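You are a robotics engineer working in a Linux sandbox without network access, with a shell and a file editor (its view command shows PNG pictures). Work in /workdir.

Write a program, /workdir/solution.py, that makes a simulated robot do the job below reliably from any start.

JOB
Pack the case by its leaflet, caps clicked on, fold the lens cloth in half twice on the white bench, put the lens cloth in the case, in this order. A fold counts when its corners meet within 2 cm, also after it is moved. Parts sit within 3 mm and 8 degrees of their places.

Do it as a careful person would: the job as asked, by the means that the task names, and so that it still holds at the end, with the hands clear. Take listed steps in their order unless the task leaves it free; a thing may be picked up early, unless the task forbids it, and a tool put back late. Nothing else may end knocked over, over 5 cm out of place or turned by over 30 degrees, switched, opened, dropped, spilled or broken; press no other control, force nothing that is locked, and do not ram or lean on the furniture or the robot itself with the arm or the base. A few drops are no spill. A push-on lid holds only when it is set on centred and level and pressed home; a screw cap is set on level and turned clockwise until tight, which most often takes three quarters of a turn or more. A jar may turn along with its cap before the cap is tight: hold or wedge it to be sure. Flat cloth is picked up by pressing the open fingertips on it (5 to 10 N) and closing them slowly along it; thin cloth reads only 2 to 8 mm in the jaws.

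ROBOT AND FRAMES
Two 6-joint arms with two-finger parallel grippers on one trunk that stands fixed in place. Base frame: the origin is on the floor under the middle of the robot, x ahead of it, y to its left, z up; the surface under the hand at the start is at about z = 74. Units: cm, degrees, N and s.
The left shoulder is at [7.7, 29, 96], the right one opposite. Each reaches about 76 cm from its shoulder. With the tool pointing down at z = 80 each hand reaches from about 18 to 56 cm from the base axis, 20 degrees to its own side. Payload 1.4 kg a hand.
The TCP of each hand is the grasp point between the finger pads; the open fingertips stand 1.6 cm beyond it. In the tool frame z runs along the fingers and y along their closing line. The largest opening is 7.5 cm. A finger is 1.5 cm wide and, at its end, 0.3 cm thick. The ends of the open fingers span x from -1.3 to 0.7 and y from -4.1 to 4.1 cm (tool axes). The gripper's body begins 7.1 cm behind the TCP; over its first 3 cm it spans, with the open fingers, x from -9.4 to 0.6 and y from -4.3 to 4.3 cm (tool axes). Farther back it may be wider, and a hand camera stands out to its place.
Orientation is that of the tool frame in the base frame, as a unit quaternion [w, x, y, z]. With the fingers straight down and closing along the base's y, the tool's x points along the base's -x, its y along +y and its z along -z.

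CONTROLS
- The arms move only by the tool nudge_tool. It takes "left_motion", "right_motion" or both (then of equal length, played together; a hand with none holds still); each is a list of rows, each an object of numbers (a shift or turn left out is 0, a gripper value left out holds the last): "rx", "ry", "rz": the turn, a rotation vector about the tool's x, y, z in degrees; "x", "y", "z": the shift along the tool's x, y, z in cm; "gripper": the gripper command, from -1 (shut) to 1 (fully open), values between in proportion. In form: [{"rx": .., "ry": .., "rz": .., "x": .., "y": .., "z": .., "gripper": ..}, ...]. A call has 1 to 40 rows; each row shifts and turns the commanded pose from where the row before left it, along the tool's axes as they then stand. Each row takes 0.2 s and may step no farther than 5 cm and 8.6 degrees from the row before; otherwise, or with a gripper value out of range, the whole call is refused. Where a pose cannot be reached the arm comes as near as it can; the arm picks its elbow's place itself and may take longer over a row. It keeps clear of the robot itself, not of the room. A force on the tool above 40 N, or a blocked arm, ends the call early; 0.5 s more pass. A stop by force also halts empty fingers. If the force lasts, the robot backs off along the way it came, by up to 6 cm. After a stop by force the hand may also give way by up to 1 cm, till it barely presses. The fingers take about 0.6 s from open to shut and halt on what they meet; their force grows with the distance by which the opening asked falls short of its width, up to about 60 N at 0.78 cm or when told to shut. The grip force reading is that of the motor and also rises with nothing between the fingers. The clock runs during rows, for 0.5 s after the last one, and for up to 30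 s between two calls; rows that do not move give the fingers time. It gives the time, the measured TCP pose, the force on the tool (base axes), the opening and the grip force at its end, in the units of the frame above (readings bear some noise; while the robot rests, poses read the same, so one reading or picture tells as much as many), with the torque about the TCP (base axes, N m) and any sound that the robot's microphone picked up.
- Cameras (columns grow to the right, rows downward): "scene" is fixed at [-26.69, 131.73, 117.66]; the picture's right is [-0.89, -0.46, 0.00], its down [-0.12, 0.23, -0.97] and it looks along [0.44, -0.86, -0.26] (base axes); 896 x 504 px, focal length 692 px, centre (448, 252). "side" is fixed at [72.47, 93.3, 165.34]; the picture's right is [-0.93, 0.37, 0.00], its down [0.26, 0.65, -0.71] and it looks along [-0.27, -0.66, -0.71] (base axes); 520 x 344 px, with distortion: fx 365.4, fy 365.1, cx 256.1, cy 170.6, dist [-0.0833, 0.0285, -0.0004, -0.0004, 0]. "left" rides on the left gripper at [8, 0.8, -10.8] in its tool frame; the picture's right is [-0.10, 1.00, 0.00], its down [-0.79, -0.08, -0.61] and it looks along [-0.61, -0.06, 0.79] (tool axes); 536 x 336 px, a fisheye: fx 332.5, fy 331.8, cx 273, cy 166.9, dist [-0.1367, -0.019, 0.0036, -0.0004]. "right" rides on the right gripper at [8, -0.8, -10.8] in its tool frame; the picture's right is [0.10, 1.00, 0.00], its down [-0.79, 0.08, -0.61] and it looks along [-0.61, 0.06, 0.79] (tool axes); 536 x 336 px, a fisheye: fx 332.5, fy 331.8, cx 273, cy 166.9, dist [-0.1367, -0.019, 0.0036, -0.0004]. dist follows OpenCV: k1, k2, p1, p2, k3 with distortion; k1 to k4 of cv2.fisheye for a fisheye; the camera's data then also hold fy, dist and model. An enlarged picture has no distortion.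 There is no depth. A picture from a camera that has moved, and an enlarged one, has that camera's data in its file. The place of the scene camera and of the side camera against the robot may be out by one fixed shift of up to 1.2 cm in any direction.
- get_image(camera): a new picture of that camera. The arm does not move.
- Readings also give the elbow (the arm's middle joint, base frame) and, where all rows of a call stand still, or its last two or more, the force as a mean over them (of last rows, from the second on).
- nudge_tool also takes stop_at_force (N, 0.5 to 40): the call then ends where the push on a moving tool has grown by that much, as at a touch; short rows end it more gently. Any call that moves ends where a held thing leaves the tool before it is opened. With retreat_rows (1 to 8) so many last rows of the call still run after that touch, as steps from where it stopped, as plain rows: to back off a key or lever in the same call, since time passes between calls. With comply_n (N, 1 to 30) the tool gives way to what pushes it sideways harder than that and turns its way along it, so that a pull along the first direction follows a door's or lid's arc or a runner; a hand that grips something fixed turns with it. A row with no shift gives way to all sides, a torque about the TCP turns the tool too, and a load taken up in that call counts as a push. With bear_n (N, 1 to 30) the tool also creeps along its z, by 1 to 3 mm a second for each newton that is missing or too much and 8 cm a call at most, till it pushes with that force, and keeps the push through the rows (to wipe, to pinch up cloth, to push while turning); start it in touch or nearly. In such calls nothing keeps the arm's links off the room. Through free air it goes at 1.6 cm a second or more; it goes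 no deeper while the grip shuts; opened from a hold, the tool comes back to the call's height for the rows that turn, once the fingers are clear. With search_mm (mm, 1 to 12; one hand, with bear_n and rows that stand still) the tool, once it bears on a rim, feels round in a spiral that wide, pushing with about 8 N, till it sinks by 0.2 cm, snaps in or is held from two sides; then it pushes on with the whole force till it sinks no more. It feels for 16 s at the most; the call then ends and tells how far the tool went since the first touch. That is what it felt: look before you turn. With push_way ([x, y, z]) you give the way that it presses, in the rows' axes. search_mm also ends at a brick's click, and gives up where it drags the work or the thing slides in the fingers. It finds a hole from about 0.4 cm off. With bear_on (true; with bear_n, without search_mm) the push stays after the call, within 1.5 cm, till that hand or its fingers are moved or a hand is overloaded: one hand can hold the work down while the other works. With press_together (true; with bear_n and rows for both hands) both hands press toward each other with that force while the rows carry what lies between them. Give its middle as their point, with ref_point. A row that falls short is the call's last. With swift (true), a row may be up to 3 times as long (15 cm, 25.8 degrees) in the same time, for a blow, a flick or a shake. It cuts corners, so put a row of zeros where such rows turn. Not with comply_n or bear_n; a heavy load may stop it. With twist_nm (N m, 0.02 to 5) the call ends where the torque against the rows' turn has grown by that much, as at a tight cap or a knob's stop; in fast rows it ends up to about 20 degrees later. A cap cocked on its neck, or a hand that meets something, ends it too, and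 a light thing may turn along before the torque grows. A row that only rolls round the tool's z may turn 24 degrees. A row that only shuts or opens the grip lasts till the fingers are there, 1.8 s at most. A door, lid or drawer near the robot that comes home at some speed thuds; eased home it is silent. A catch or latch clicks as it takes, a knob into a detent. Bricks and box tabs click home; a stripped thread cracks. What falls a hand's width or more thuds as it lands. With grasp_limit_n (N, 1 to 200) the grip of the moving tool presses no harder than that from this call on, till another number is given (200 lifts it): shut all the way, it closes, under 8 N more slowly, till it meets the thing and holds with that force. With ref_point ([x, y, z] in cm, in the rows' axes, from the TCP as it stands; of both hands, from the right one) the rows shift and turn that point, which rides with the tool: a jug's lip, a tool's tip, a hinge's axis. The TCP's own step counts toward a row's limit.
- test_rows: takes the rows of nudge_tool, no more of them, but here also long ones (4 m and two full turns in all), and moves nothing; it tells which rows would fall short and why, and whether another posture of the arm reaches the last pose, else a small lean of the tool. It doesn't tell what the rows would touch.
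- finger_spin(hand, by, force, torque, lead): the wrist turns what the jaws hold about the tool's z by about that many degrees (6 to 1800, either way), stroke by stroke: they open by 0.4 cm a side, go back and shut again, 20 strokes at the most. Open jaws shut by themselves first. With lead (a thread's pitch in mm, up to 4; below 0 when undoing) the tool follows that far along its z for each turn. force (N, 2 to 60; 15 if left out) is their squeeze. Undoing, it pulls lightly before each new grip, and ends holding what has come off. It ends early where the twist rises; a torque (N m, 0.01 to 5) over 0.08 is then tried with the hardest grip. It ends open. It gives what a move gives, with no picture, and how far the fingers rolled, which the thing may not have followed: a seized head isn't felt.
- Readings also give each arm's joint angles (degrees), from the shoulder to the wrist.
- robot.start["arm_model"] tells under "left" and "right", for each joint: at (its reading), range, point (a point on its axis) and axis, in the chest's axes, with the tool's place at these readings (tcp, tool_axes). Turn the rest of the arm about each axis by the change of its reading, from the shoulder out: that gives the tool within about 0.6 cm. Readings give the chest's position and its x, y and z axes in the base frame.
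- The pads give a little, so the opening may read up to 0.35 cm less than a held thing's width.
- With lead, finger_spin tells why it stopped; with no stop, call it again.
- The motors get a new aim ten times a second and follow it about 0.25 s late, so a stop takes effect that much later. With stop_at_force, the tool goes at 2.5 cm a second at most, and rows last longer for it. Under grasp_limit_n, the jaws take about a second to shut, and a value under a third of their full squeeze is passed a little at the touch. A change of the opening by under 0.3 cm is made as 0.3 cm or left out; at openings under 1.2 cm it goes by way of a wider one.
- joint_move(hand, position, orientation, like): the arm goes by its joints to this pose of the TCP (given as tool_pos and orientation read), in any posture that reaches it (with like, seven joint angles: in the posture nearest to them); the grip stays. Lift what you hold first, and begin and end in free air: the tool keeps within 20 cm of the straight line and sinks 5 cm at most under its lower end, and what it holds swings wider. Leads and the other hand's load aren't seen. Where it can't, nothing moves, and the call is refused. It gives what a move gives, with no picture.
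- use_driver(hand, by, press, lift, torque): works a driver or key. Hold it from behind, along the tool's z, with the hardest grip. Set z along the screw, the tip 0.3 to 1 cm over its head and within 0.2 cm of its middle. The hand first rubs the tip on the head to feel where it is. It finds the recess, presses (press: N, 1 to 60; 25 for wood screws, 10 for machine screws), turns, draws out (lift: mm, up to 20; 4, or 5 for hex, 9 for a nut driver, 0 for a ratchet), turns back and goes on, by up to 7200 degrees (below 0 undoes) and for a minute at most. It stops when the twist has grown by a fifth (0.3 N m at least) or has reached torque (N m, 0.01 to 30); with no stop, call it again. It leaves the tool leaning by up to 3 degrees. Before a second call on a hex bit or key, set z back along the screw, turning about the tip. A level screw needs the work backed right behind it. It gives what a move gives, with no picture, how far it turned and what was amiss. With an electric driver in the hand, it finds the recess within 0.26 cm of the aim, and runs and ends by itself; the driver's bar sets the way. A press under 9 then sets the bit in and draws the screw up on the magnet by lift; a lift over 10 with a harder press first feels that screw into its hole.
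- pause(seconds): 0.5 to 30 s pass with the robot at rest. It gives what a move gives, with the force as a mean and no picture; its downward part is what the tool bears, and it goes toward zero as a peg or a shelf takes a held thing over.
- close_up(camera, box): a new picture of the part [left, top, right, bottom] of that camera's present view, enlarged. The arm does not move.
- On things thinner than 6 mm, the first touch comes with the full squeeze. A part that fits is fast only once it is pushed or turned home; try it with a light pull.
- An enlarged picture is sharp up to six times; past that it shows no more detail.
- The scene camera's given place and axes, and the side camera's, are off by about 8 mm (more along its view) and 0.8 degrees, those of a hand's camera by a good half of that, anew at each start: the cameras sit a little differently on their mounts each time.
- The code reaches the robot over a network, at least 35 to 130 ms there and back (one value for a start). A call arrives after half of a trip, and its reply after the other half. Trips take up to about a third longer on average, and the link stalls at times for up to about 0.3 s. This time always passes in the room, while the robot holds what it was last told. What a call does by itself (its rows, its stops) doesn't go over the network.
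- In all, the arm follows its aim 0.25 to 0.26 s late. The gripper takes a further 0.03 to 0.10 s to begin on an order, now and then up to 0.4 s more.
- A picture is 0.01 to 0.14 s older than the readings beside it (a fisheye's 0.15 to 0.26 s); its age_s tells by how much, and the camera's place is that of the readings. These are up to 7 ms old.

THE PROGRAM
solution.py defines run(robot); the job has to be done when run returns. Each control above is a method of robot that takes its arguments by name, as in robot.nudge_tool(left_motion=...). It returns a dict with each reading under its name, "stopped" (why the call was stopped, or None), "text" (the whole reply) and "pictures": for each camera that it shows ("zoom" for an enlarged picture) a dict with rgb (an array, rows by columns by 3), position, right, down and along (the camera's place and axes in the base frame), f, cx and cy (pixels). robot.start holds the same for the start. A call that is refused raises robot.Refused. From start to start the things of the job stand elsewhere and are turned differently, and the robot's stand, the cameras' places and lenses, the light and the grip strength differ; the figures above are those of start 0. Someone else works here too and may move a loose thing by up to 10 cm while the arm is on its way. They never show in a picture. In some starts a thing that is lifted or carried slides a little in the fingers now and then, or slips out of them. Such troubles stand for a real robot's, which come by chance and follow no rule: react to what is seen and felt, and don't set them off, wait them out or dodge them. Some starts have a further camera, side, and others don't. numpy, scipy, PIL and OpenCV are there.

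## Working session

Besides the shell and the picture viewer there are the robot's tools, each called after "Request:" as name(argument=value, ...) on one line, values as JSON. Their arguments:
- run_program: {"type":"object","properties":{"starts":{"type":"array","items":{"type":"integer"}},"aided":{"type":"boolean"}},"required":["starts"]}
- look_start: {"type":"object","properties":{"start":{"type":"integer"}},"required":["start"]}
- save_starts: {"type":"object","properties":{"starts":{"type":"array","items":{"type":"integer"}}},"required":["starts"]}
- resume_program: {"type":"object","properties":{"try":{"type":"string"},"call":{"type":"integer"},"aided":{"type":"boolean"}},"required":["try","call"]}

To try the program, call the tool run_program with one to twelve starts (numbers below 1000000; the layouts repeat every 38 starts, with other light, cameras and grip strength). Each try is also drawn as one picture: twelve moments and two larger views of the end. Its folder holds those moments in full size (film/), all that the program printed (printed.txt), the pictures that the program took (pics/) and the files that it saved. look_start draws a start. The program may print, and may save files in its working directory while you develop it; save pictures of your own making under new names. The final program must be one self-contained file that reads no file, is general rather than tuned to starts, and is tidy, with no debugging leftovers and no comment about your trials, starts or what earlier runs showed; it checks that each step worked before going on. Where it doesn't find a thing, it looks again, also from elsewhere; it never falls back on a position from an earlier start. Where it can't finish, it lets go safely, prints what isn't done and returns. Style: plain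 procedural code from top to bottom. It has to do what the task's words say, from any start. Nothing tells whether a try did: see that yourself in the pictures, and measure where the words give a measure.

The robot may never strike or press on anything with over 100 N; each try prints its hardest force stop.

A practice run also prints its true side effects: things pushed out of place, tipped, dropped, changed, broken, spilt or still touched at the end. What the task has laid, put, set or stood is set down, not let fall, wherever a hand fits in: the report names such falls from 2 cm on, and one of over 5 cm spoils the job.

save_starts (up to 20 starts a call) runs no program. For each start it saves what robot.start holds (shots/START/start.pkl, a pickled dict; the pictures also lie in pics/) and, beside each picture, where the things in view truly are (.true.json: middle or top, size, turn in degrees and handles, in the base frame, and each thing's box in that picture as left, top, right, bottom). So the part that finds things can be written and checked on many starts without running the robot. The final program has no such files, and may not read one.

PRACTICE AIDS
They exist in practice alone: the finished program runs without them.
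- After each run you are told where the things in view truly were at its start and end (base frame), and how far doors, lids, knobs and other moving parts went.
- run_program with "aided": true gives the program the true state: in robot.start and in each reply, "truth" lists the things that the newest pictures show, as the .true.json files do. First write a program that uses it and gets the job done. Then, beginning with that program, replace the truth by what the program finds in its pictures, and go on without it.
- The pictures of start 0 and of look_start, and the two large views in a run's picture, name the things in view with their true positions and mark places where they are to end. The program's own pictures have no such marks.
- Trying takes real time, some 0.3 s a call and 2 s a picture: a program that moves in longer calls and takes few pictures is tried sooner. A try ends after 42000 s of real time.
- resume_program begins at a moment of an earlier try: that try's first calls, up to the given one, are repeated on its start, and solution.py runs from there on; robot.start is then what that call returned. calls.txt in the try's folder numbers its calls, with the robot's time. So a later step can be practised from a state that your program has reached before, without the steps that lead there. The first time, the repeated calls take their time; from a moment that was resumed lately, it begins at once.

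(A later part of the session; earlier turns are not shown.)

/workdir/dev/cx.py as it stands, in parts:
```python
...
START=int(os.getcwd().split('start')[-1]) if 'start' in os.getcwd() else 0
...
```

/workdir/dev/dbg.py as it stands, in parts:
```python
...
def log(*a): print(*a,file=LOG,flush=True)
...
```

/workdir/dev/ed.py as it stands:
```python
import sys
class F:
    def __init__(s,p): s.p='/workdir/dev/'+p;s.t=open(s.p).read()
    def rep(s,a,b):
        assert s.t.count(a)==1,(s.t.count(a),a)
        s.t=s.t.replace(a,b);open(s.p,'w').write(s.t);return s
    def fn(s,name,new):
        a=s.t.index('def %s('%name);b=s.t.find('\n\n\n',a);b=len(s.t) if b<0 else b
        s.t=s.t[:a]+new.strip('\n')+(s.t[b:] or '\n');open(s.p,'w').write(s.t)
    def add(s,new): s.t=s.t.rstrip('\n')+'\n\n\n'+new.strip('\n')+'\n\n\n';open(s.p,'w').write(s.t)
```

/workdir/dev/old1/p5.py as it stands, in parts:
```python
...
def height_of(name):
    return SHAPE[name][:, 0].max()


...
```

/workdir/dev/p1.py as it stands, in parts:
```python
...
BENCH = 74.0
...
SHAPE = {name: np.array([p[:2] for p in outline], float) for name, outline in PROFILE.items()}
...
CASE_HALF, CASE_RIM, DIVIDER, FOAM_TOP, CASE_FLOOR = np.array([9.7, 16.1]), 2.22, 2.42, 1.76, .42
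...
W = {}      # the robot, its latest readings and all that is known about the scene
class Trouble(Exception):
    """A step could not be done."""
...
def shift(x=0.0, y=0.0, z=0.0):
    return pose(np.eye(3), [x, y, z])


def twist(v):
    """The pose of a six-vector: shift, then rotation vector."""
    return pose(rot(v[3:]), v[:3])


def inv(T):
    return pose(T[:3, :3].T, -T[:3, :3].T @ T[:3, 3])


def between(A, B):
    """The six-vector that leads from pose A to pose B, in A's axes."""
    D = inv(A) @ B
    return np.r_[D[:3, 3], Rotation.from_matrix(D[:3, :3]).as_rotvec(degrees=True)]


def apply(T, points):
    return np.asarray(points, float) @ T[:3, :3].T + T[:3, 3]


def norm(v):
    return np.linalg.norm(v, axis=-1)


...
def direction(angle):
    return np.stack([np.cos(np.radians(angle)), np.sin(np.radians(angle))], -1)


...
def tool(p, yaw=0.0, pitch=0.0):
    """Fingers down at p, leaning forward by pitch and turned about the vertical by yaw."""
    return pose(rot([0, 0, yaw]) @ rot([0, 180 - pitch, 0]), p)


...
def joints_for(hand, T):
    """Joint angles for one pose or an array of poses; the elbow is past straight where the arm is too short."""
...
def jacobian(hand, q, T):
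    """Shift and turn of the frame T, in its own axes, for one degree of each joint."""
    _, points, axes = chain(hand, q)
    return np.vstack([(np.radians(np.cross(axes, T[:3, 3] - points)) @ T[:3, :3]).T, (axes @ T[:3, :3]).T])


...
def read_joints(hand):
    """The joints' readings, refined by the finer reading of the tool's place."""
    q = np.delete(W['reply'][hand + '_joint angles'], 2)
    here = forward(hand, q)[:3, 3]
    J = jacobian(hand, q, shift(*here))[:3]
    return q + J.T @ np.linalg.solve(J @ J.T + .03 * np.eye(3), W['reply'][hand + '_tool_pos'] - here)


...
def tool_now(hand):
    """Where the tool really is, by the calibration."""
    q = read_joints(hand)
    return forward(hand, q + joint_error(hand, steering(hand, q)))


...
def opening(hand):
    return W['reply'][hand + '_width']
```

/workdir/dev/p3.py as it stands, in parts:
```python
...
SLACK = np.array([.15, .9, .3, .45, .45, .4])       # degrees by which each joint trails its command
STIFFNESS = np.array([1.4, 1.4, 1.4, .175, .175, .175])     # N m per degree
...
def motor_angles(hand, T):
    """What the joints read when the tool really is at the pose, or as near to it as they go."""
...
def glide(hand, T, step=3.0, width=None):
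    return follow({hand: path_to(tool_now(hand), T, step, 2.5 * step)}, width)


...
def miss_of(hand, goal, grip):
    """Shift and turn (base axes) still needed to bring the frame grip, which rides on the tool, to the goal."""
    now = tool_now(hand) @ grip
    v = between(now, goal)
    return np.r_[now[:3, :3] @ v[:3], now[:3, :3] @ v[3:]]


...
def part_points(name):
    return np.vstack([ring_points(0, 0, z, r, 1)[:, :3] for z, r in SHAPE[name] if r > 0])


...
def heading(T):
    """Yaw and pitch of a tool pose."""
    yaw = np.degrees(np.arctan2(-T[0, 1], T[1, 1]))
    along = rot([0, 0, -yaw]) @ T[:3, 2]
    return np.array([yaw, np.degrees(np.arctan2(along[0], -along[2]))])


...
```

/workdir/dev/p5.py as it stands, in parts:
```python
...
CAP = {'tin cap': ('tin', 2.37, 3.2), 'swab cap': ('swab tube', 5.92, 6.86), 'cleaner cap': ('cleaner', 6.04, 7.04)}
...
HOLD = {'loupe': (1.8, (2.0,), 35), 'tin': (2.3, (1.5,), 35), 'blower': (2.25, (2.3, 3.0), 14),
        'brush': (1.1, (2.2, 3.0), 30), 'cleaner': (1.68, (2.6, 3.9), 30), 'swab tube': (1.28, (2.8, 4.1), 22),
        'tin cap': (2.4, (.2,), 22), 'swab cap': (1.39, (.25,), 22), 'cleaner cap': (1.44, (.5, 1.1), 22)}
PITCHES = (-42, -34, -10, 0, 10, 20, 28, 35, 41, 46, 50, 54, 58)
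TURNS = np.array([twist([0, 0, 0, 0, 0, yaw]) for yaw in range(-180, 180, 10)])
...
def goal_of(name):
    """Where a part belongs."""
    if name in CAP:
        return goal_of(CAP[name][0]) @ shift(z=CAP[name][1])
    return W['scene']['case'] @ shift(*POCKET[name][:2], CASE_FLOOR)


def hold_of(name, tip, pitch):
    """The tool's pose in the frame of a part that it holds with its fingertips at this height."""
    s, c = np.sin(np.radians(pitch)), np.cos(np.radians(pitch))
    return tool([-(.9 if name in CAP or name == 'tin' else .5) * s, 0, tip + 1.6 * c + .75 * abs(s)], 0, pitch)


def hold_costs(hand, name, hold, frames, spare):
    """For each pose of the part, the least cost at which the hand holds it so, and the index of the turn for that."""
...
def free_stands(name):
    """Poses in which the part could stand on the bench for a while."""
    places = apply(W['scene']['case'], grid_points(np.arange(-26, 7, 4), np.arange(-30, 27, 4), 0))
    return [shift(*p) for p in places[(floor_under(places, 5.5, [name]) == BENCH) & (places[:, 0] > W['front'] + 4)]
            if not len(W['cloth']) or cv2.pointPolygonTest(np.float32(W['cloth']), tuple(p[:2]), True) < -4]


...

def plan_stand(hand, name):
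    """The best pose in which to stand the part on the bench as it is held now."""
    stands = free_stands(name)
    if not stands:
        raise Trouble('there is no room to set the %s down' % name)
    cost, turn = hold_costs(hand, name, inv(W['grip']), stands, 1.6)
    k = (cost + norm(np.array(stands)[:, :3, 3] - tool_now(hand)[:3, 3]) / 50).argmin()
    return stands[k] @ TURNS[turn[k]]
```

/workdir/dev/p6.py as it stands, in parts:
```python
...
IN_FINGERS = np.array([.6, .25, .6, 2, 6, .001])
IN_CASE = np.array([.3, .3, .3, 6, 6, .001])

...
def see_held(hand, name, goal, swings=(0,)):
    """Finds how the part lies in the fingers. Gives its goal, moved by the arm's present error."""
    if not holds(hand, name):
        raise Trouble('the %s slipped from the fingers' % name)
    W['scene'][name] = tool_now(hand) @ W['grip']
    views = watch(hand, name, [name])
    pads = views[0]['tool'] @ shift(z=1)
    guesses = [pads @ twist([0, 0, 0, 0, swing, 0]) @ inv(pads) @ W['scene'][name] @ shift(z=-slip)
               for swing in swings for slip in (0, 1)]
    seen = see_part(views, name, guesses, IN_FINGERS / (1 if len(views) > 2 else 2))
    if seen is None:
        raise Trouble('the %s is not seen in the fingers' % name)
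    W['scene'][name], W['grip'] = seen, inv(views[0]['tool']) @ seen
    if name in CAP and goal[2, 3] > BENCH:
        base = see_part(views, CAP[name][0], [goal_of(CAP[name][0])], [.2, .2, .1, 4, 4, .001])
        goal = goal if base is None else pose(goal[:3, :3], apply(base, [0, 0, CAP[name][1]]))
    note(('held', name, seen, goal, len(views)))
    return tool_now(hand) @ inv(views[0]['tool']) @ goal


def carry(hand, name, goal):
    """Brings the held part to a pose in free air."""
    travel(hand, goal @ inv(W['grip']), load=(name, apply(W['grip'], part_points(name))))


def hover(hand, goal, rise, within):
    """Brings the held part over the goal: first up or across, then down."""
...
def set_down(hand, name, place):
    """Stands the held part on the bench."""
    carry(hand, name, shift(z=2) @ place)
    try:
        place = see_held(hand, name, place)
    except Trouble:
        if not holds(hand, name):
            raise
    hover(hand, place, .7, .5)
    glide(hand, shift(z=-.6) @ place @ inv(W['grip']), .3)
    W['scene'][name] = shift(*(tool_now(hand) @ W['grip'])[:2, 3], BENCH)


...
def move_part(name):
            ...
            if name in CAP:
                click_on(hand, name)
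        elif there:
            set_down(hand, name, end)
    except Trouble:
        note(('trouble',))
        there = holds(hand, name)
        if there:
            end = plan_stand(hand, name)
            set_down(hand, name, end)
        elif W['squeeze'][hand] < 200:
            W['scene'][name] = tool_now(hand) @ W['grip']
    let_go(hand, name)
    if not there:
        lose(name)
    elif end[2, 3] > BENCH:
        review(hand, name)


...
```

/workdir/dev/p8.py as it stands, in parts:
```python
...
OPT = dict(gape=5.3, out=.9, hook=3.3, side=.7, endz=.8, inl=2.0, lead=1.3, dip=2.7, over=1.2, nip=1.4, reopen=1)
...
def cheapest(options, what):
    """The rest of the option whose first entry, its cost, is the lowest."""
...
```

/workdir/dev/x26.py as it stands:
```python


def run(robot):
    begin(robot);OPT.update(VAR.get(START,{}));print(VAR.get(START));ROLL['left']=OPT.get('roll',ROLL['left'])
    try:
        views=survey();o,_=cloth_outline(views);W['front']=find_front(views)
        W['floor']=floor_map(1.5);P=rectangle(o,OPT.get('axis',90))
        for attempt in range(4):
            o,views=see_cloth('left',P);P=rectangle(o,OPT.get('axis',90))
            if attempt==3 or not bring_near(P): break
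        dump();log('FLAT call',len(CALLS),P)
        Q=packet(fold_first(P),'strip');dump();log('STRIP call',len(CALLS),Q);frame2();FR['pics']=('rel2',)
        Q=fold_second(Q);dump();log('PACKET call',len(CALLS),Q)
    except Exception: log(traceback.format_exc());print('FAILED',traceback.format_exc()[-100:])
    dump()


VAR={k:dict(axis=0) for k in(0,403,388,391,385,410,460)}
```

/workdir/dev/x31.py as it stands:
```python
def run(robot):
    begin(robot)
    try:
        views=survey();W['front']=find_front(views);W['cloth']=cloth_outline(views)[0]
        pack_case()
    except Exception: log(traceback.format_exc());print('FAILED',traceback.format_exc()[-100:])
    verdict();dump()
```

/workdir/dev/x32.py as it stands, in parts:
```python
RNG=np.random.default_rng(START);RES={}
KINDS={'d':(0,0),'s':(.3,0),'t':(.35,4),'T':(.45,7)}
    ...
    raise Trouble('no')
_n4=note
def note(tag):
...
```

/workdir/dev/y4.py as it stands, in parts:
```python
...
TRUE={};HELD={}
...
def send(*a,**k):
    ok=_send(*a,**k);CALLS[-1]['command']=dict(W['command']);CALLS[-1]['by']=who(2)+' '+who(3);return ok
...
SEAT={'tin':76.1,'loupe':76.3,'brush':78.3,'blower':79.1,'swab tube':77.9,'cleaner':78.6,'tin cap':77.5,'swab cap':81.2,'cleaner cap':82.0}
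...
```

View /workdir/v/a.png

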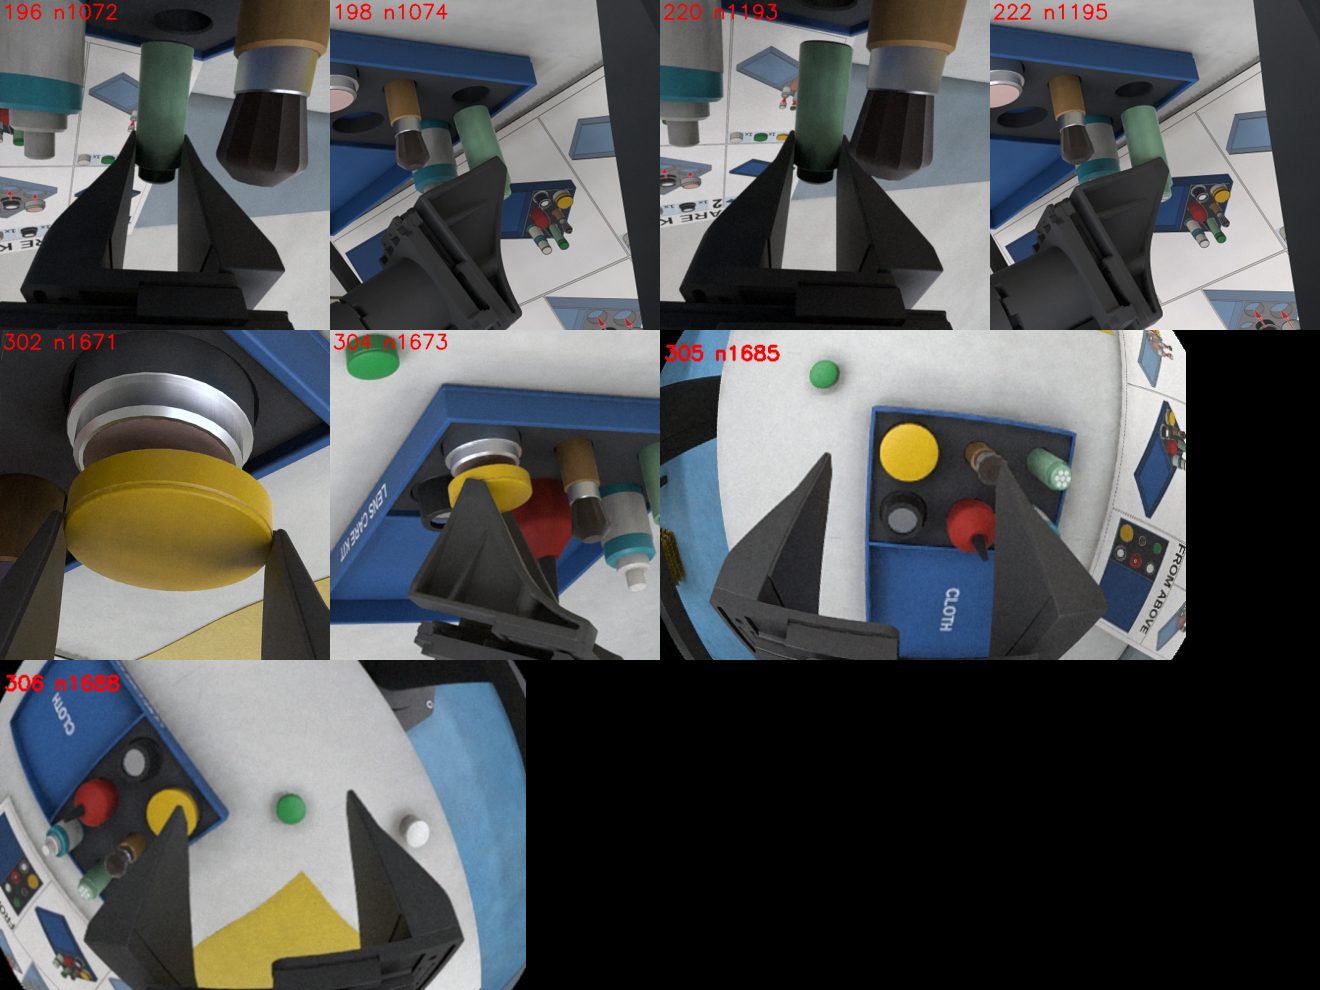

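```bash
cd /workdir/dev; python3 - <<'E'
from ed import F
f=F('p6.py')
f.fn('press','''
def leads(hand, grip, forces):
    """By how much each joint's command has to lead for the frame grip to push with each force (base axes)."""
    now = tool_now(hand)
    lever = np.degrees(jacobian(hand, joints_for(hand, now), shift(*(now @ grip)[:3, 3]))[:3]) / 100
    lead = forces @ lever / STIFFNESS
    return W['sag'][hand] + lead + SLACK * np.tanh(lead)


def press(hand, grip, force):
    """Pushes the frame grip straight down with the force."""
    start, end = joints_for(hand, W['command'][hand]), read_joints(hand) + leads(hand, grip, np.array([0, 0, -force]))
    return send({hand: [start + (end - start) * k for k in (.34, .67, 1, 1)]})


def rub(hand, T, force, ahead, aside):
    """Presses the held part down at the pose and pushes it round in all directions, so that it finds its way in."""
    k = np.arange(19)
    round_about = np.interp(k, [0, 3, 15, 18], [0, 1, 1, 0])[:, None] * direction(45 * k + 180) * [ahead, aside]
    forces = np.c_[round_about @ T[:2, :2].T, -force * np.minimum(k / 3 + .3, 1)]
    return send({hand: motor_angles(hand, T @ inv(W['grip'])) + leads(hand, W['grip'], forces)})
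''')
F('p5.py').rep("return tool([-(.9 if name in CAP or name == 'tin' else .5) * s,","return tool([-(OPT.get('capx', .9) if name in CAP or name == 'tin' else .5 if name == 'loupe' else OPT.get('deep', .5)) * s,")
f=F('x32.py')
a=f.t.index('KINDS=');b=f.t.index('_n4=note')
f.rep(f.t[a:b],'''KINDS={'s':(.2,0,4,1,1.5),'t':(.3,4,4,1,1.5),'T':(.4,7,4,1,1.5),'U':(.3,5,6,1.5,2.5)}
OPT['deep']=-.5 if START in(38,44) else .5
for n in HOLD: HOLD[n]=(*HOLD[n][:2],150 if START==49 else 25 if n=='blower' else 30 if n in CAP else 45)
def insert(hand,name,place):
    entry = CAP[name][2] - CAP[name][1] if name in CAP else FOAM_TOP - CASE_FLOOR
    over = height_of(CAP[name][0]) - CAP[name][1] if name in CAP else entry
    carry(hand, name, shift(z=over + 2) @ place);goal=see_held(hand,name,place);hover(hand, goal, over + .8, .2);c0=TRUE['case'][0];first=W['grip'];log('   w',opening(hand))
    def tap(e,kind):
        if norm(between(first,W['grip'])[3:])>10: raise Trouble('swung')
        s,t,F,fx,fy=KINDS[kind];lean=np.array([-s,0,0,0,-t if name in CAP else t,0]);g=goal@shift(*e);n=len(CALLS);out=[]
        hover(hand,g@twist(lean),entry+.45+SHAPE[name][1,1]*t/57,.15);n=len(CALLS)-n
        for stage in range(3):
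            if stage==0: glide(hand,shift(z=entry-.4)@g@twist(lean)@inv(W['grip']),.25)
            else: rub(hand,shift(z=entry-.1)@g@twist(lean*[0,0,0,1,1,1]),F*(stage+1)/2,fx*(stage+1)/2,fy*(stage+1)/2)
            m=-(goal[:3,:3].T@miss_of(hand,goal,W['grip'])[:3]);z=TRUE[name][0][2]-SEAT[name];ok=z<entry-.5 and norm(m[:2])<.6;out+=['|',round(z,1),TRUE[name][1],m]
            if ok and stage: break
        log('   T',len(CALLS),kind,e,'OK' if ok else 'no',n,*out);press(hand,np.eye(4),0);return ok,m[2]
    for rnd in range(2):
        e=RNG.normal(0,.1,2)
        for i,kind in enumerate(RNG.permutation(list(KINDS))):
            if i%2==0: goal=see_held(hand,name,place)
            ok,left=tap(e,kind);RES.setdefault(str(kind),[]).append((name in CAP,int(ok)))
            if 'snap' in W['heard'] or ok and rnd and i==3: return
            glide(hand,shift(z=entry+.8-left)@tool_now(hand),.3)
            if abs(TRUE[name][0][2]-SEAT[name]+miss_of(hand,goal,W['grip'])[2])>.5 or norm(TRUE['case'][0]-c0)>.3: log('   slid',TRUE['case'][0]-c0);goal=see_held(hand,name,place);c0=TRUE['case'][0]
    for kind in 'tTs':
        goal=see_held(hand,name,place);ok,left=tap(np.zeros(2),kind)
        if ok: return
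        glide(hand,shift(z=entry+.8-left)@tool_now(hand),.3)
    raise Trouble('no')
''')
f=F('p5.py')
f.fn('plan_stand','''
def plan_stand(hand, name):
    """The best pose in which to stand the held part on the bench, as upright as the hand can have it."""
    pitch = heading(inv(W['grip']))[1]
    lean = twist([0, 0, 0, 0, pitch - np.clip(pitch, PITCHES[0], PITCHES[-2]), 0])
    lean[2, 3] = -apply(lean, part_points(name))[:, 2].min()
    stands = np.reshape(free_stands(name), (-1, 4, 4))
    cost, turn = hold_costs(hand, name, lean @ inv(W['grip']), stands, 1.6)
    cost += norm(stands[:, :3, 3] - tool_now(hand)[:3, 3]) / 50
    return cheapest(zip(cost, stands @ TURNS[turn] @ lean), 'set the %s down' % name)[0]
''')
F('p6.py').rep("    if name in CAP and goal[2, 3] > BENCH:","    if name in CAP and goal[2, 3] > BENCH + 2:").rep("    elif end[2, 3] > BENCH:\n        review","    elif norm((end - goal_of(name))[:3, 3]) < .1:\n        review").rep("        place = see_held(hand, name, place)\n    except","        place = see_held(hand, name, place, SWINGS)\n    except").rep("IN_CASE = ","SWINGS = (0, 20, -20, 40, -40)\nIN_CASE = ")
E
./b.sh y4.py x32.py; timeout 400 python3 mock.py 23; tail -5 /tmp/mock/log.txt | ./sq
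```

```text
 held c2966 v750 n3 .97 [-3.01 .19 1.65] [1. -.] err [-.01 -. -.] tilt 0 grip [. -. .1]
 T 2971 s [. .] no 2 | .3 0 [-.21 -.06 .43] | -1.2 0 [-2.12 .24 -1.03] | -1.2 0 [-2.71 .16 -1.03]
 TROUBLE Trouble: no
cost set the tin cap down .9
 held c2978 v754 n3 .96 [.03 -.01 2.] [-. -.] err [.03 .03 -.02] tilt 0 grip [. -. .1]
```

Request:
run_program(starts=[38,44,48,49], aided=true)

```text
start 38: the program ran to its end; ended at 2390 s after 1743 calls; force stops 0; side effects: none; picture: runs/082_start38/film.png
truly, at the start (base frame, cm): polish tin middle [50.0, -36.8, 75.6], turned -76.0 degrees; eye loupe middle [42.6, -5.4, 75.8], turned 135.0 degrees; lens brush middle [50.4, 5.6, 77.8], turned 85.0 degrees; dust blower middle [42.1, -26.5, 78.6], turned -91.0 degrees; swab tube middle [42.6, -18.0, 77.5], turned 134.0 degrees; lens cleaner middle [36.1, -23.1, 78.1], turned 18.0 degrees; cleaner cap middle [33.7, 13.6, 75.3], turned 55.0 degrees; swab cap middle [43.3, 4.5, 74.7], turned -6.0 degrees; polish cap middle [34.0, -12.3, 74.6], turned -91.0 degrees; lens cloth middle [58.3, 26.6, 74.0], its own corners [[41.6, 38.7, 74.1], [46.1, 10.9, 74.1], [74.1, 14.9, 74.1], [69.6, 42.7, 74.1]], 100% lying open; white bench top [64.0, 3.5, 74.0], turned -90.0 degrees; case top [58.0, -20.9, 74.5], turned -90.0 degrees; blue case middle [58.0, -14.5, 75.2], turned -90.0 degrees
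truly, at the end (base frame, cm): polish tin middle [43.9, -3.0, 75.6], turned -26.0 degrees; eye loupe middle [50.3, -9.3, 76.3], turned 146.0 degrees; lens brush middle [56.3, -2.8, 78.3], turned 74.0 degrees; dust blower middle [35.8, -4.1, 78.6], turned -39.0 degrees; swab tube middle [62.4, -2.5, 77.9], turned 137.0 degrees; lens cleaner middle [62.6, -8.8, 78.6], turned -20.0 degrees; cleaner cap middle [62.6, -8.8, 82.0], turned 5.0 degrees; swab cap middle [49.0, 5.6, 74.7], turned 102.0 degrees; polish cap middle [38.7, -13.6, 74.6], turned -72.0 degrees; lens cloth middle [58.3, 26.6, 74.0], its own corners [[41.6, 38.7, 74.1], [46.1, 10.9, 74.1], [74.1, 14.9, 74.1], [69.6, 42.7, 74.1]], 100% lying open; white bench top [64.0, 3.5, 74.0], turned -90.0 degrees; case top [57.0, -21.8, 74.5], turned -88.0 degrees; blue case middle [56.7, -15.4, 75.2], turned -88.0 degrees; leaflet middle [85.0, -0.8, 87.3], turned -88.0 degrees
{'T': ['9/12', '1/9'], 'U': ['11/12', '1/10'], 's': ['10/12', '2/10'], 't': ['10/12', '2/11']}
PACK [('tin', [-6.2, 0.2], -0.5, 0), ('blower', [-20.5, 5.6], -0.5, 0), ('tin cap', [-11.7, -10.2], -2.9, 0), ('swab cap', [-13.2, 8.7], -6.5, 0)]

start 44: the program ran to its end; ended at 1828 s after 1356 calls; force stops 0; side effects: none; picture: runs/082_start44/film.png
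truly, at the start (base frame, cm): polish tin middle [41.8, -21.6, 75.6], turned -82.0 degrees; eye loupe middle [39.5, 15.6, 75.8], turned -176.0 degrees; lens brush middle [47.9, -7.6, 77.8], turned -89.0 degrees; dust blower middle [49.9, -42.2, 78.6], turned 51.0 degrees; swab tube middle [46.8, -27.7, 77.5], turned -31.0 degrees; lens cleaner middle [49.0, 2.8, 78.1], turned 37.0 degrees; cleaner cap middle [42.3, 2.3, 75.3], turned 174.0 degrees; swab cap middle [39.9, -7.7, 74.7], turned -107.0 degrees; polish cap middle [47.0, -13.1, 74.6], turned -7.0 degrees; lens cloth middle [54.9, 25.3, 74.0], its own corners [[39.0, 38.5, 74.1], [41.6, 10.4, 74.1], [69.9, 12.6, 74.1], [67.3, 40.6, 74.1]], 100% lying open; white bench top [69.0, 3.5, 74.0], turned -90.0 degrees; case top [63.0, -20.9, 74.5], turned -90.0 degrees; blue case middle [63.0, -14.5, 75.2], turned -90.0 degrees
truly, at the end (base frame, cm): polish tin middle [37.1, -22.3, 75.6], turned -38.0 degrees; eye loupe middle [55.0, -15.0, 76.3], turned 174.0 degrees; lens brush middle [62.0, -23.5, 75.6], turned -66.0 degrees; dust blower middle [57.3, -34.6, 79.1], turned 76.0 degrees; swab tube middle [46.8, -27.7, 77.5], turned -31.0 degrees; lens cleaner middle [49.0, 2.8, 78.1], turned 37.0 degrees; cleaner cap middle [42.3, 2.3, 75.3], turned 174.0 degrees; swab cap middle [39.9, -7.7, 74.7], turned -107.0 degrees; polish cap middle [42.1, -15.9, 74.6], turned -5.0 degrees; lens cloth middle [54.9, 25.3, 74.0], its own corners [[39.0, 38.5, 74.1], [41.6, 10.4, 74.1], [69.9, 12.6, 74.1], [67.3, 40.6, 74.1]], 100% lying open; white bench top [69.0, 3.5, 74.0], turned -90.0 degrees; case top [61.7, -27.6, 74.5], turned -88.0 degrees; blue case middle [61.4, -21.2, 75.2], turned -88.0 degrees; leaflet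 middle [86.6, -16.5, 87.3], turned -96.0 degrees
FAILED  hand met something on its way' % hand)
<run_path>.Trouble: the right hand met something on its way

{'T': ['4/14', '0/0'], 'U': ['3/14', '0/0'], 's': ['5/14', '0/0'], 't': ['4/15', '0/0']}
PACK [('tin', [-18.1, -12.9], -0.5, 0), ('blower', [-4.6, -19.6], 0.0, 0), ('brush', [0.5, -14.9], -2.7, 89), ('cleaner', [-17.8, 18.0], -0.5, 0), ('swab tube', [-21.0, -18.6], -0.4, 0), ('tin cap', [-12.9, -6.6], -2.9, 0), ('swab cap', [-27.2, 1.6], -6.5, 0), ('cleaner cap', [-24.5, 17.8], -6.7, 0)]

start 48: the program ran to its end; ended at 4884 s after 3306 calls; force stops 0; side effects: none; picture: runs/082_start48/film.png
truly, at the start (base frame, cm): polish tin middle [55.2, -37.2, 75.6], turned -91.0 degrees; eye loupe middle [40.8, -20.8, 75.8], turned 139.0 degrees; lens brush middle [49.8, 3.7, 77.8], turned -177.0 degrees; dust blower middle [47.3, -28.2, 78.6], turned -171.0 degrees; swab tube middle [41.3, -34.6, 77.5], turned 176.0 degrees; lens cleaner middle [48.4, -9.7, 78.1], turned 58.0 degrees; cleaner cap middle [38.2, 10.6, 75.3], turned -22.0 degrees; swab cap middle [43.0, -0.1, 74.7], turned 6.0 degrees; polish cap middle [41.1, -10.1, 74.6], turned 26.0 degrees; lens cloth middle [61.3, 31.5, 74.0], its own corners [[45.8, 45.1, 74.1], [47.6, 17.1, 74.1], [75.9, 18.3, 74.4], [74.2, 46.4, 74.1]], 100% lying open; white bench top [69.0, 8.5, 74.0], turned -90.0 degrees; case top [63.0, -15.9, 74.5], turned -90.0 degrees
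truly, at the end (base frame, cm): polish tin middle [49.2, 12.2, 75.6], turned -54.0 degrees; eye loupe middle [56.0, -4.3, 76.3], turned 161.0 degrees; lens brush middle [61.5, 12.2, 77.8], turned -167.0 degrees; dust blower middle [58.0, 13.5, 78.6], turned -167.0 degrees; swab tube middle [69.1, 12.1, 77.5], turned -123.0 degrees; lens cleaner middle [69.5, -32.0, 78.1], turned 30.0 degrees; cleaner cap middle [45.2, -16.3, 75.3], turned -52.0 degrees; swab cap middle [44.8, 4.2, 74.7], turned 15.0 degrees; polish cap middle [43.8, -7.3, 74.6], turned 40.0 degrees; lens cloth middle [61.3, 31.5, 74.0], its own corners [[45.8, 45.1, 74.1], [47.6, 17.1, 74.1], [75.9, 18.3, 74.4], [74.2, 46.4, 74.1]], 100% lying open; white bench top [69.0, 8.5, 74.0], turned -90.0 degrees; case top [62.9, -16.8, 74.5], turned -87.0 degrees; blue case middle [62.6, -10.4, 75.2], turned -87.0 degrees
{'T': ['2/19', '0/18'], 'U': ['2/21', '0/18'], 's': ['5/21', '0/18'], 't': ['2/20', '0/18']}
PACK [('tin', [-6.0, 10.7], -0.5, 0), ('blower', [-3.3, 17.7], -0.5, 0), ('brush', [0.1, 10.0], -0.5, 0), ('cleaner', [-0.4, -28.3], -0.5, 0), ('swab tube', [1.5, 9.5], -0.4, 0), ('tin cap', [-12.4, -8.5], -2.9, 0), ('swab cap', [-23.2, 2.9], -6.5, 0), ('cleaner cap', [-23.9, -11.4], -6.7, 0)]

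start 49: the program ran to its end; ended at 1627 s after 1104 calls; force stops 0; side effects: none; picture: runs/082_start49/film.png
truly, at the start (base frame, cm): polish tin middle [38.0, -22.0, 75.6], turned -149.0 degrees; eye loupe middle [39.4, -46.9, 75.8], turned -65.0 degrees; lens brush middle [28.4, -19.5, 77.8], turned 173.0 degrees; dust blower middle [30.0, -39.6, 78.6], turned -156.0 degrees; swab tube middle [38.0, -32.6, 77.5], turned -173.0 degrees; lens cleaner middle [34.2, -14.1, 78.1], turned 105.0 degrees; cleaner cap middle [33.0, -5.1, 75.3], turned 153.0 degrees; swab cap middle [38.8, -6.2, 74.7], turned -56.0 degrees; polish cap middle [29.2, -28.3, 74.6], turned 79.0 degrees; lens cloth middle [51.2, 20.3, 74.0], its own corners [[39.4, 37.3, 74.1], [34.4, 9.7, 74.1], [62.2, 4.1, 74.1], [67.3, 31.7, 74.1]], 100% lying open; white bench top [59.0, -6.5, 74.0], turned -90.0 degrees; case top [53.0, -30.9, 74.5], turned -90.0 degrees; blue case middle [53.0, -24.5, 75.2], turned -90.0 degrees
truly, at the end (base frame, cm): polish tin middle [45.6, -12.0, 76.1], turned -120.0 degrees; eye loupe middle [45.8, -18.3, 76.3], turned 14.0 degrees; lens brush middle [51.9, -11.9, 78.3], turned 133.0 degrees; dust blower middle [52.0, -18.1, 79.1], turned -124.0 degrees; swab tube middle [58.1, -11.8, 77.9], turned -158.0 degrees; lens cleaner middle [58.2, -18.0, 78.6], turned 51.0 degrees; cleaner cap middle [58.2, -18.0, 82.0], turned 125.0 degrees; swab cap middle [58.1, -11.8, 81.2], turned -55.0 degrees; polish cap middle [45.6, -12.0, 77.5], turned 39.0 degrees; lens cloth middle [51.2, 20.3, 74.0], its own corners [[39.4, 37.3, 74.1], [34.4, 9.7, 74.1], [62.2, 4.1, 74.1], [67.3, 31.7, 74.1]], 100% lying open; white bench top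 [59.0, -6.5, 74.0], turned -90.0 degrees; case top [52.3, -30.9, 74.5], turned -89.0 degrees; blue case middle [52.2, -24.5, 75.2], turned -89.0 degrees; leaflet middle [78.4, -24.5, 87.3], turned -92.0 degrees; lamp hood middle [47.5, 73.0, 76.8], turned -90.0 degrees; spot lens middle [37.5, 76.5, 74.5], turned -90.0 degrees
{'T': ['12/12', '2/7'], 'U': ['11/12', '2/7'], 's': ['11/12', '3/7'], 't': ['10/12', '3/7']}
PACK OK
```

```bash
cd /workdir/runs; f(){ grep -e PLAN -e ' T ' 082_start$1/log.txt | sed -E 's/ T [0-9]+//' | ../dev/sq 130; }; f 48 | sed -n '1,7p;11,17p'; f 48 | grep -A5 -m1 'PLAN brush'; echo; f 49 | grep -A5 -m1 'PLAN brush';  f 49 | grep -A6 -m1 'PLAN swab cap'; grep -h '^   w' 082_start49/log.txt | xargs;  grep -h '^   w' 082_start38/log.txt | xargs
```

```text
34 70.6 PLAN loupe right pitch 28.0 z 3.8 [20. 28.] [40. 28.] 
 U [-.03 .13] OK 5 | 1.0 5 [-.12 .1 1.01] | .2 5 [-.21 .12 .12]
 s [-.03 .13] no 5 | 1.4 1 [.03 .14 1.45] | 1.4 0 [-.24 .48 1.26] | 1.4 0 [-.25 .46 1.19]
 t [-.03 .13] OK 8 | 1.2 3 [-.13 .04 1.11] | .1 4 [-.23 .19 .04]
 T [-.03 .13] OK 2 | 1.4 6 [-.31 .1 1.34] | .2 7 [-.28 .11 .17]
 s [.02 -.1] OK 12 | .8 2 [.15 .06 .98] | .0 1 [-.15 .04 .1]
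 t [.02 -.1] no 3 | 1.4 3 [-.29 -.13 1.51] | 1.4 3 [-.22 -.15 1.35] | 1.4 3 [-.22 -.14 1.32]
 s [-.06 .04] OK 1 | 1.3 1 [-.38 .12 1.29] | .1 1 [-.43 .02 .05]
 U [-.06 .04] no 8 | 1.3 4 [-.25 .08 1.24] | .0 0 [-.65 -.19 -.16] | .0 0 [-.69 -.17 -.26]
 T [-.06 .04] no 8 | 1.4 5 [-1.41 -.53 1.06] | 1.4 4 [-1.45 -.51 1.03] | 1.4 0 [-1.83 -.77 .83]
 t [-.06 .04] no 8 | .2 5 [-.89 -.04 -.16] | .0 0 [-.88 -.19 -.4] | .0 0 [-1.04 -.31 -.57]
256 363.8 PLAN tin left pitch 28.0 z 3.3 [-30. 28.] [-40. 28.] 
 U [.13 .06] no 8 | 1.6 4 [.26 .11 1.62] | 1.4 0 [.2 .09 1.38] | 1.4 0 [.18 . 1.22]
 T [.13 .06] no 2 | 1.5 1 [.1 .06 1.51] | 1.4 0 [.08 .1 1.39] | 1.4 0 [.04 .13 1.34]
805 1188.6 PLAN brush left pitch 41.0 z 4.7 [-30. 41.] [-30. 41.] 
 T [.15 .13] no 8 | 1.5 7 [.01 .17 1.4] | 1.5 7 [.01 .12 1.31] | 1.5 7 [-.14 -.19 1.22]
 U [.15 .13] no 8 | 1.5 5 [.29 .49 1.66] | 1.5 6 [-.04 .24 1.36] | 1.5 5 [-.12 .36 1.19]
 s [.15 .13] no 7 | 1.8 1 [-.02 .12 1.22] | 1.4 3 [-.85 .12 .63] | 1.4 2 [-.51 .12 .59]
 t [.15 .13] no 10 | 1.5 5 [.03 .13 1.43] | 1.5 5 [-.01 .11 1.3] | 1.5 5 [-.01 .03 1.26]
 s [.01 -.12] OK 7 | 1.2 1 [-.12 -.1 1.13] | .5 2 [-.41 -.23 .29]

321 478.1 PLAN brush right pitch 20.0 z 4.8 [60. 20.] [20. 20.] 
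 U [-.01 .07] OK 3 | 1.2 4 [-.21 .09 1.16] | .1 5 [-.11 .01 .05]
 s [-.01 .07] OK 3 | 1.1 1 [-.04 .06 1.18] | .1 1 [-.36 .1 .08]
 t [-.01 .07] OK 3 | 1.2 3 [-.2 .08 1.08] | .1 4 [-.25 .04 -.04]
 T [-.01 .07] OK 3 | 1.2 7 [-.33 .04 1.17] | .1 7 [-.22 .16 .05]
 s [.15 .22] OK 5 | 1.3 1 [.07 .21 1.17] | .4 1 [-.36 .14 .21]
748 1057.8 PLAN swab cap right pitch 28.0 z 2.0 [20. 28.] [20. 28.] 
 s [-.01 .06] OK 1 | .7 2 [-.1 .05 .7] | .2 1 [-.41 .02 -.01]
 t [-.01 .06] OK 4 | .8 6 [-.13 .05 .69] | .8 6 [-.34 .02 .51] | .1 5 [-.4 .13 -.15]
 T [-.01 .06] no 2 | 1.0 9 [-.31 .12 .78] | .8 8 [-.52 .08 .47] | .2 7 [-.71 .04 -.14]
 U [-.01 .06] no 2 | .9 7 [-.34 .09 .66] | .1 5 [-.67 .08 -.27] | .1 5 [-.67 .03 -.34]
811 1150.0 PLAN cleaner cap right pitch 28.0 z 2.9 [40. 28.] [10. 28.] 
 T [-.15 -.03] no 8 | 1.4 5 [-.27 .07 1.07] | .8 3 [-.58 .02 .34] | .7 3 [-.56 .06 .31]
w 3.46 w 4.39 w 3.56 w 2.08 w 3.28 w 2.47 w 4.6 w 2.63 w 2.76 w 2.78
w 3.41 w 4.45 w 3.73 w 3.66 w 3.67 w 2.05 w 3.25 w 2.5 w 4.64 w 4.69 w 4.64 w 2.66 w 2.65 w 2.67 w 2.79
```

```bash
cd /workdir/dev; ls | head -200 | tr '\n' ' '; echo; cat b.sh; wc -l p?.py dbg.py cx.py rx.py y0.py y2.py y3.py y4.py x31.py x32.py x26.py x30.py x22.py
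```

```text
b.sh c0.py cal.pkl cn.py cr.py cx.py dbg.py e1.py e2.py e3.py e4.py e5.py ed.py fl.py fs.py g1.py g2.py k1.py last.sh lay.py lib0.py log.txt mk.sh mock.py mont.py off.py old1 p1.py p2.py p3.py p4.py p5.py p6.py p7.py p7_v4.py p7_v5.py p7_v6.py p8.py p8_old.py p8_sfold.py p8_v2.py p8_v3.py p8_v4.py p8_v5.py p8_v6.py p8_v7.py queue.txt r1.py r2.py rx.py sight.pkl sight2.pkl sq summ.py sv.py t1.py t10.py t11.py t12.py t13.py t14.py t15.py t16.py t17.py t18.py t19.py t2.py t20.py t21.py t22.py t23.py t24.py t25.py t26.py t27.py t28.py t29.py t3.py t30.py t31.py t32.py t33.py t34.py t35.py t36.py t4.py t40.py t41.py t42.py t5.py t50.py t51.py t52.py t53.py t6.py t60.py t61.py t62.py t63.py t64.py t7.py t70.py t71.py t72.py t73.py t74.py t75.py t76.py t8.py t80.py t81.py t82.py t83.py t9.py tv.py vis0.py vw.py x1.py x10.py x11.py x12.py x13.py x14.py x15.py x16.py x17.py x18.py x19.py x2.py x20.py x21.py x22.py x23.py x24.py x25.py x26.py x27.py x28.py x29.py x3.py x30.py x31.py x32.py x4.py x5.py x6.py x7.py x8.py x9.py y0.py y1.py y2.py y3.py y4.py zv.py 
#!/bin/bash
cd /workdir/dev; ./mk.sh p1.py p2.py p3.py p4.py p5.py p6.py p7.py p8.py dbg.py cx.py rx.py y0.py y2.py "$@"
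   206 p1.py
   253 p2.py
   259 p3.py
   308 p4.py
    86 p5.py
   288 p6.py
   111 p7.py
   461 p8.py
    22 dbg.py
    20 cx.py
     7 rx.py
    16 y0.py
    19 y2.py
    28 y3.py
    51 y4.py
     7 x31.py
    45 x32.py
    18 x26.py
    16 x30.py
    20 x22.py
  2241 total
```

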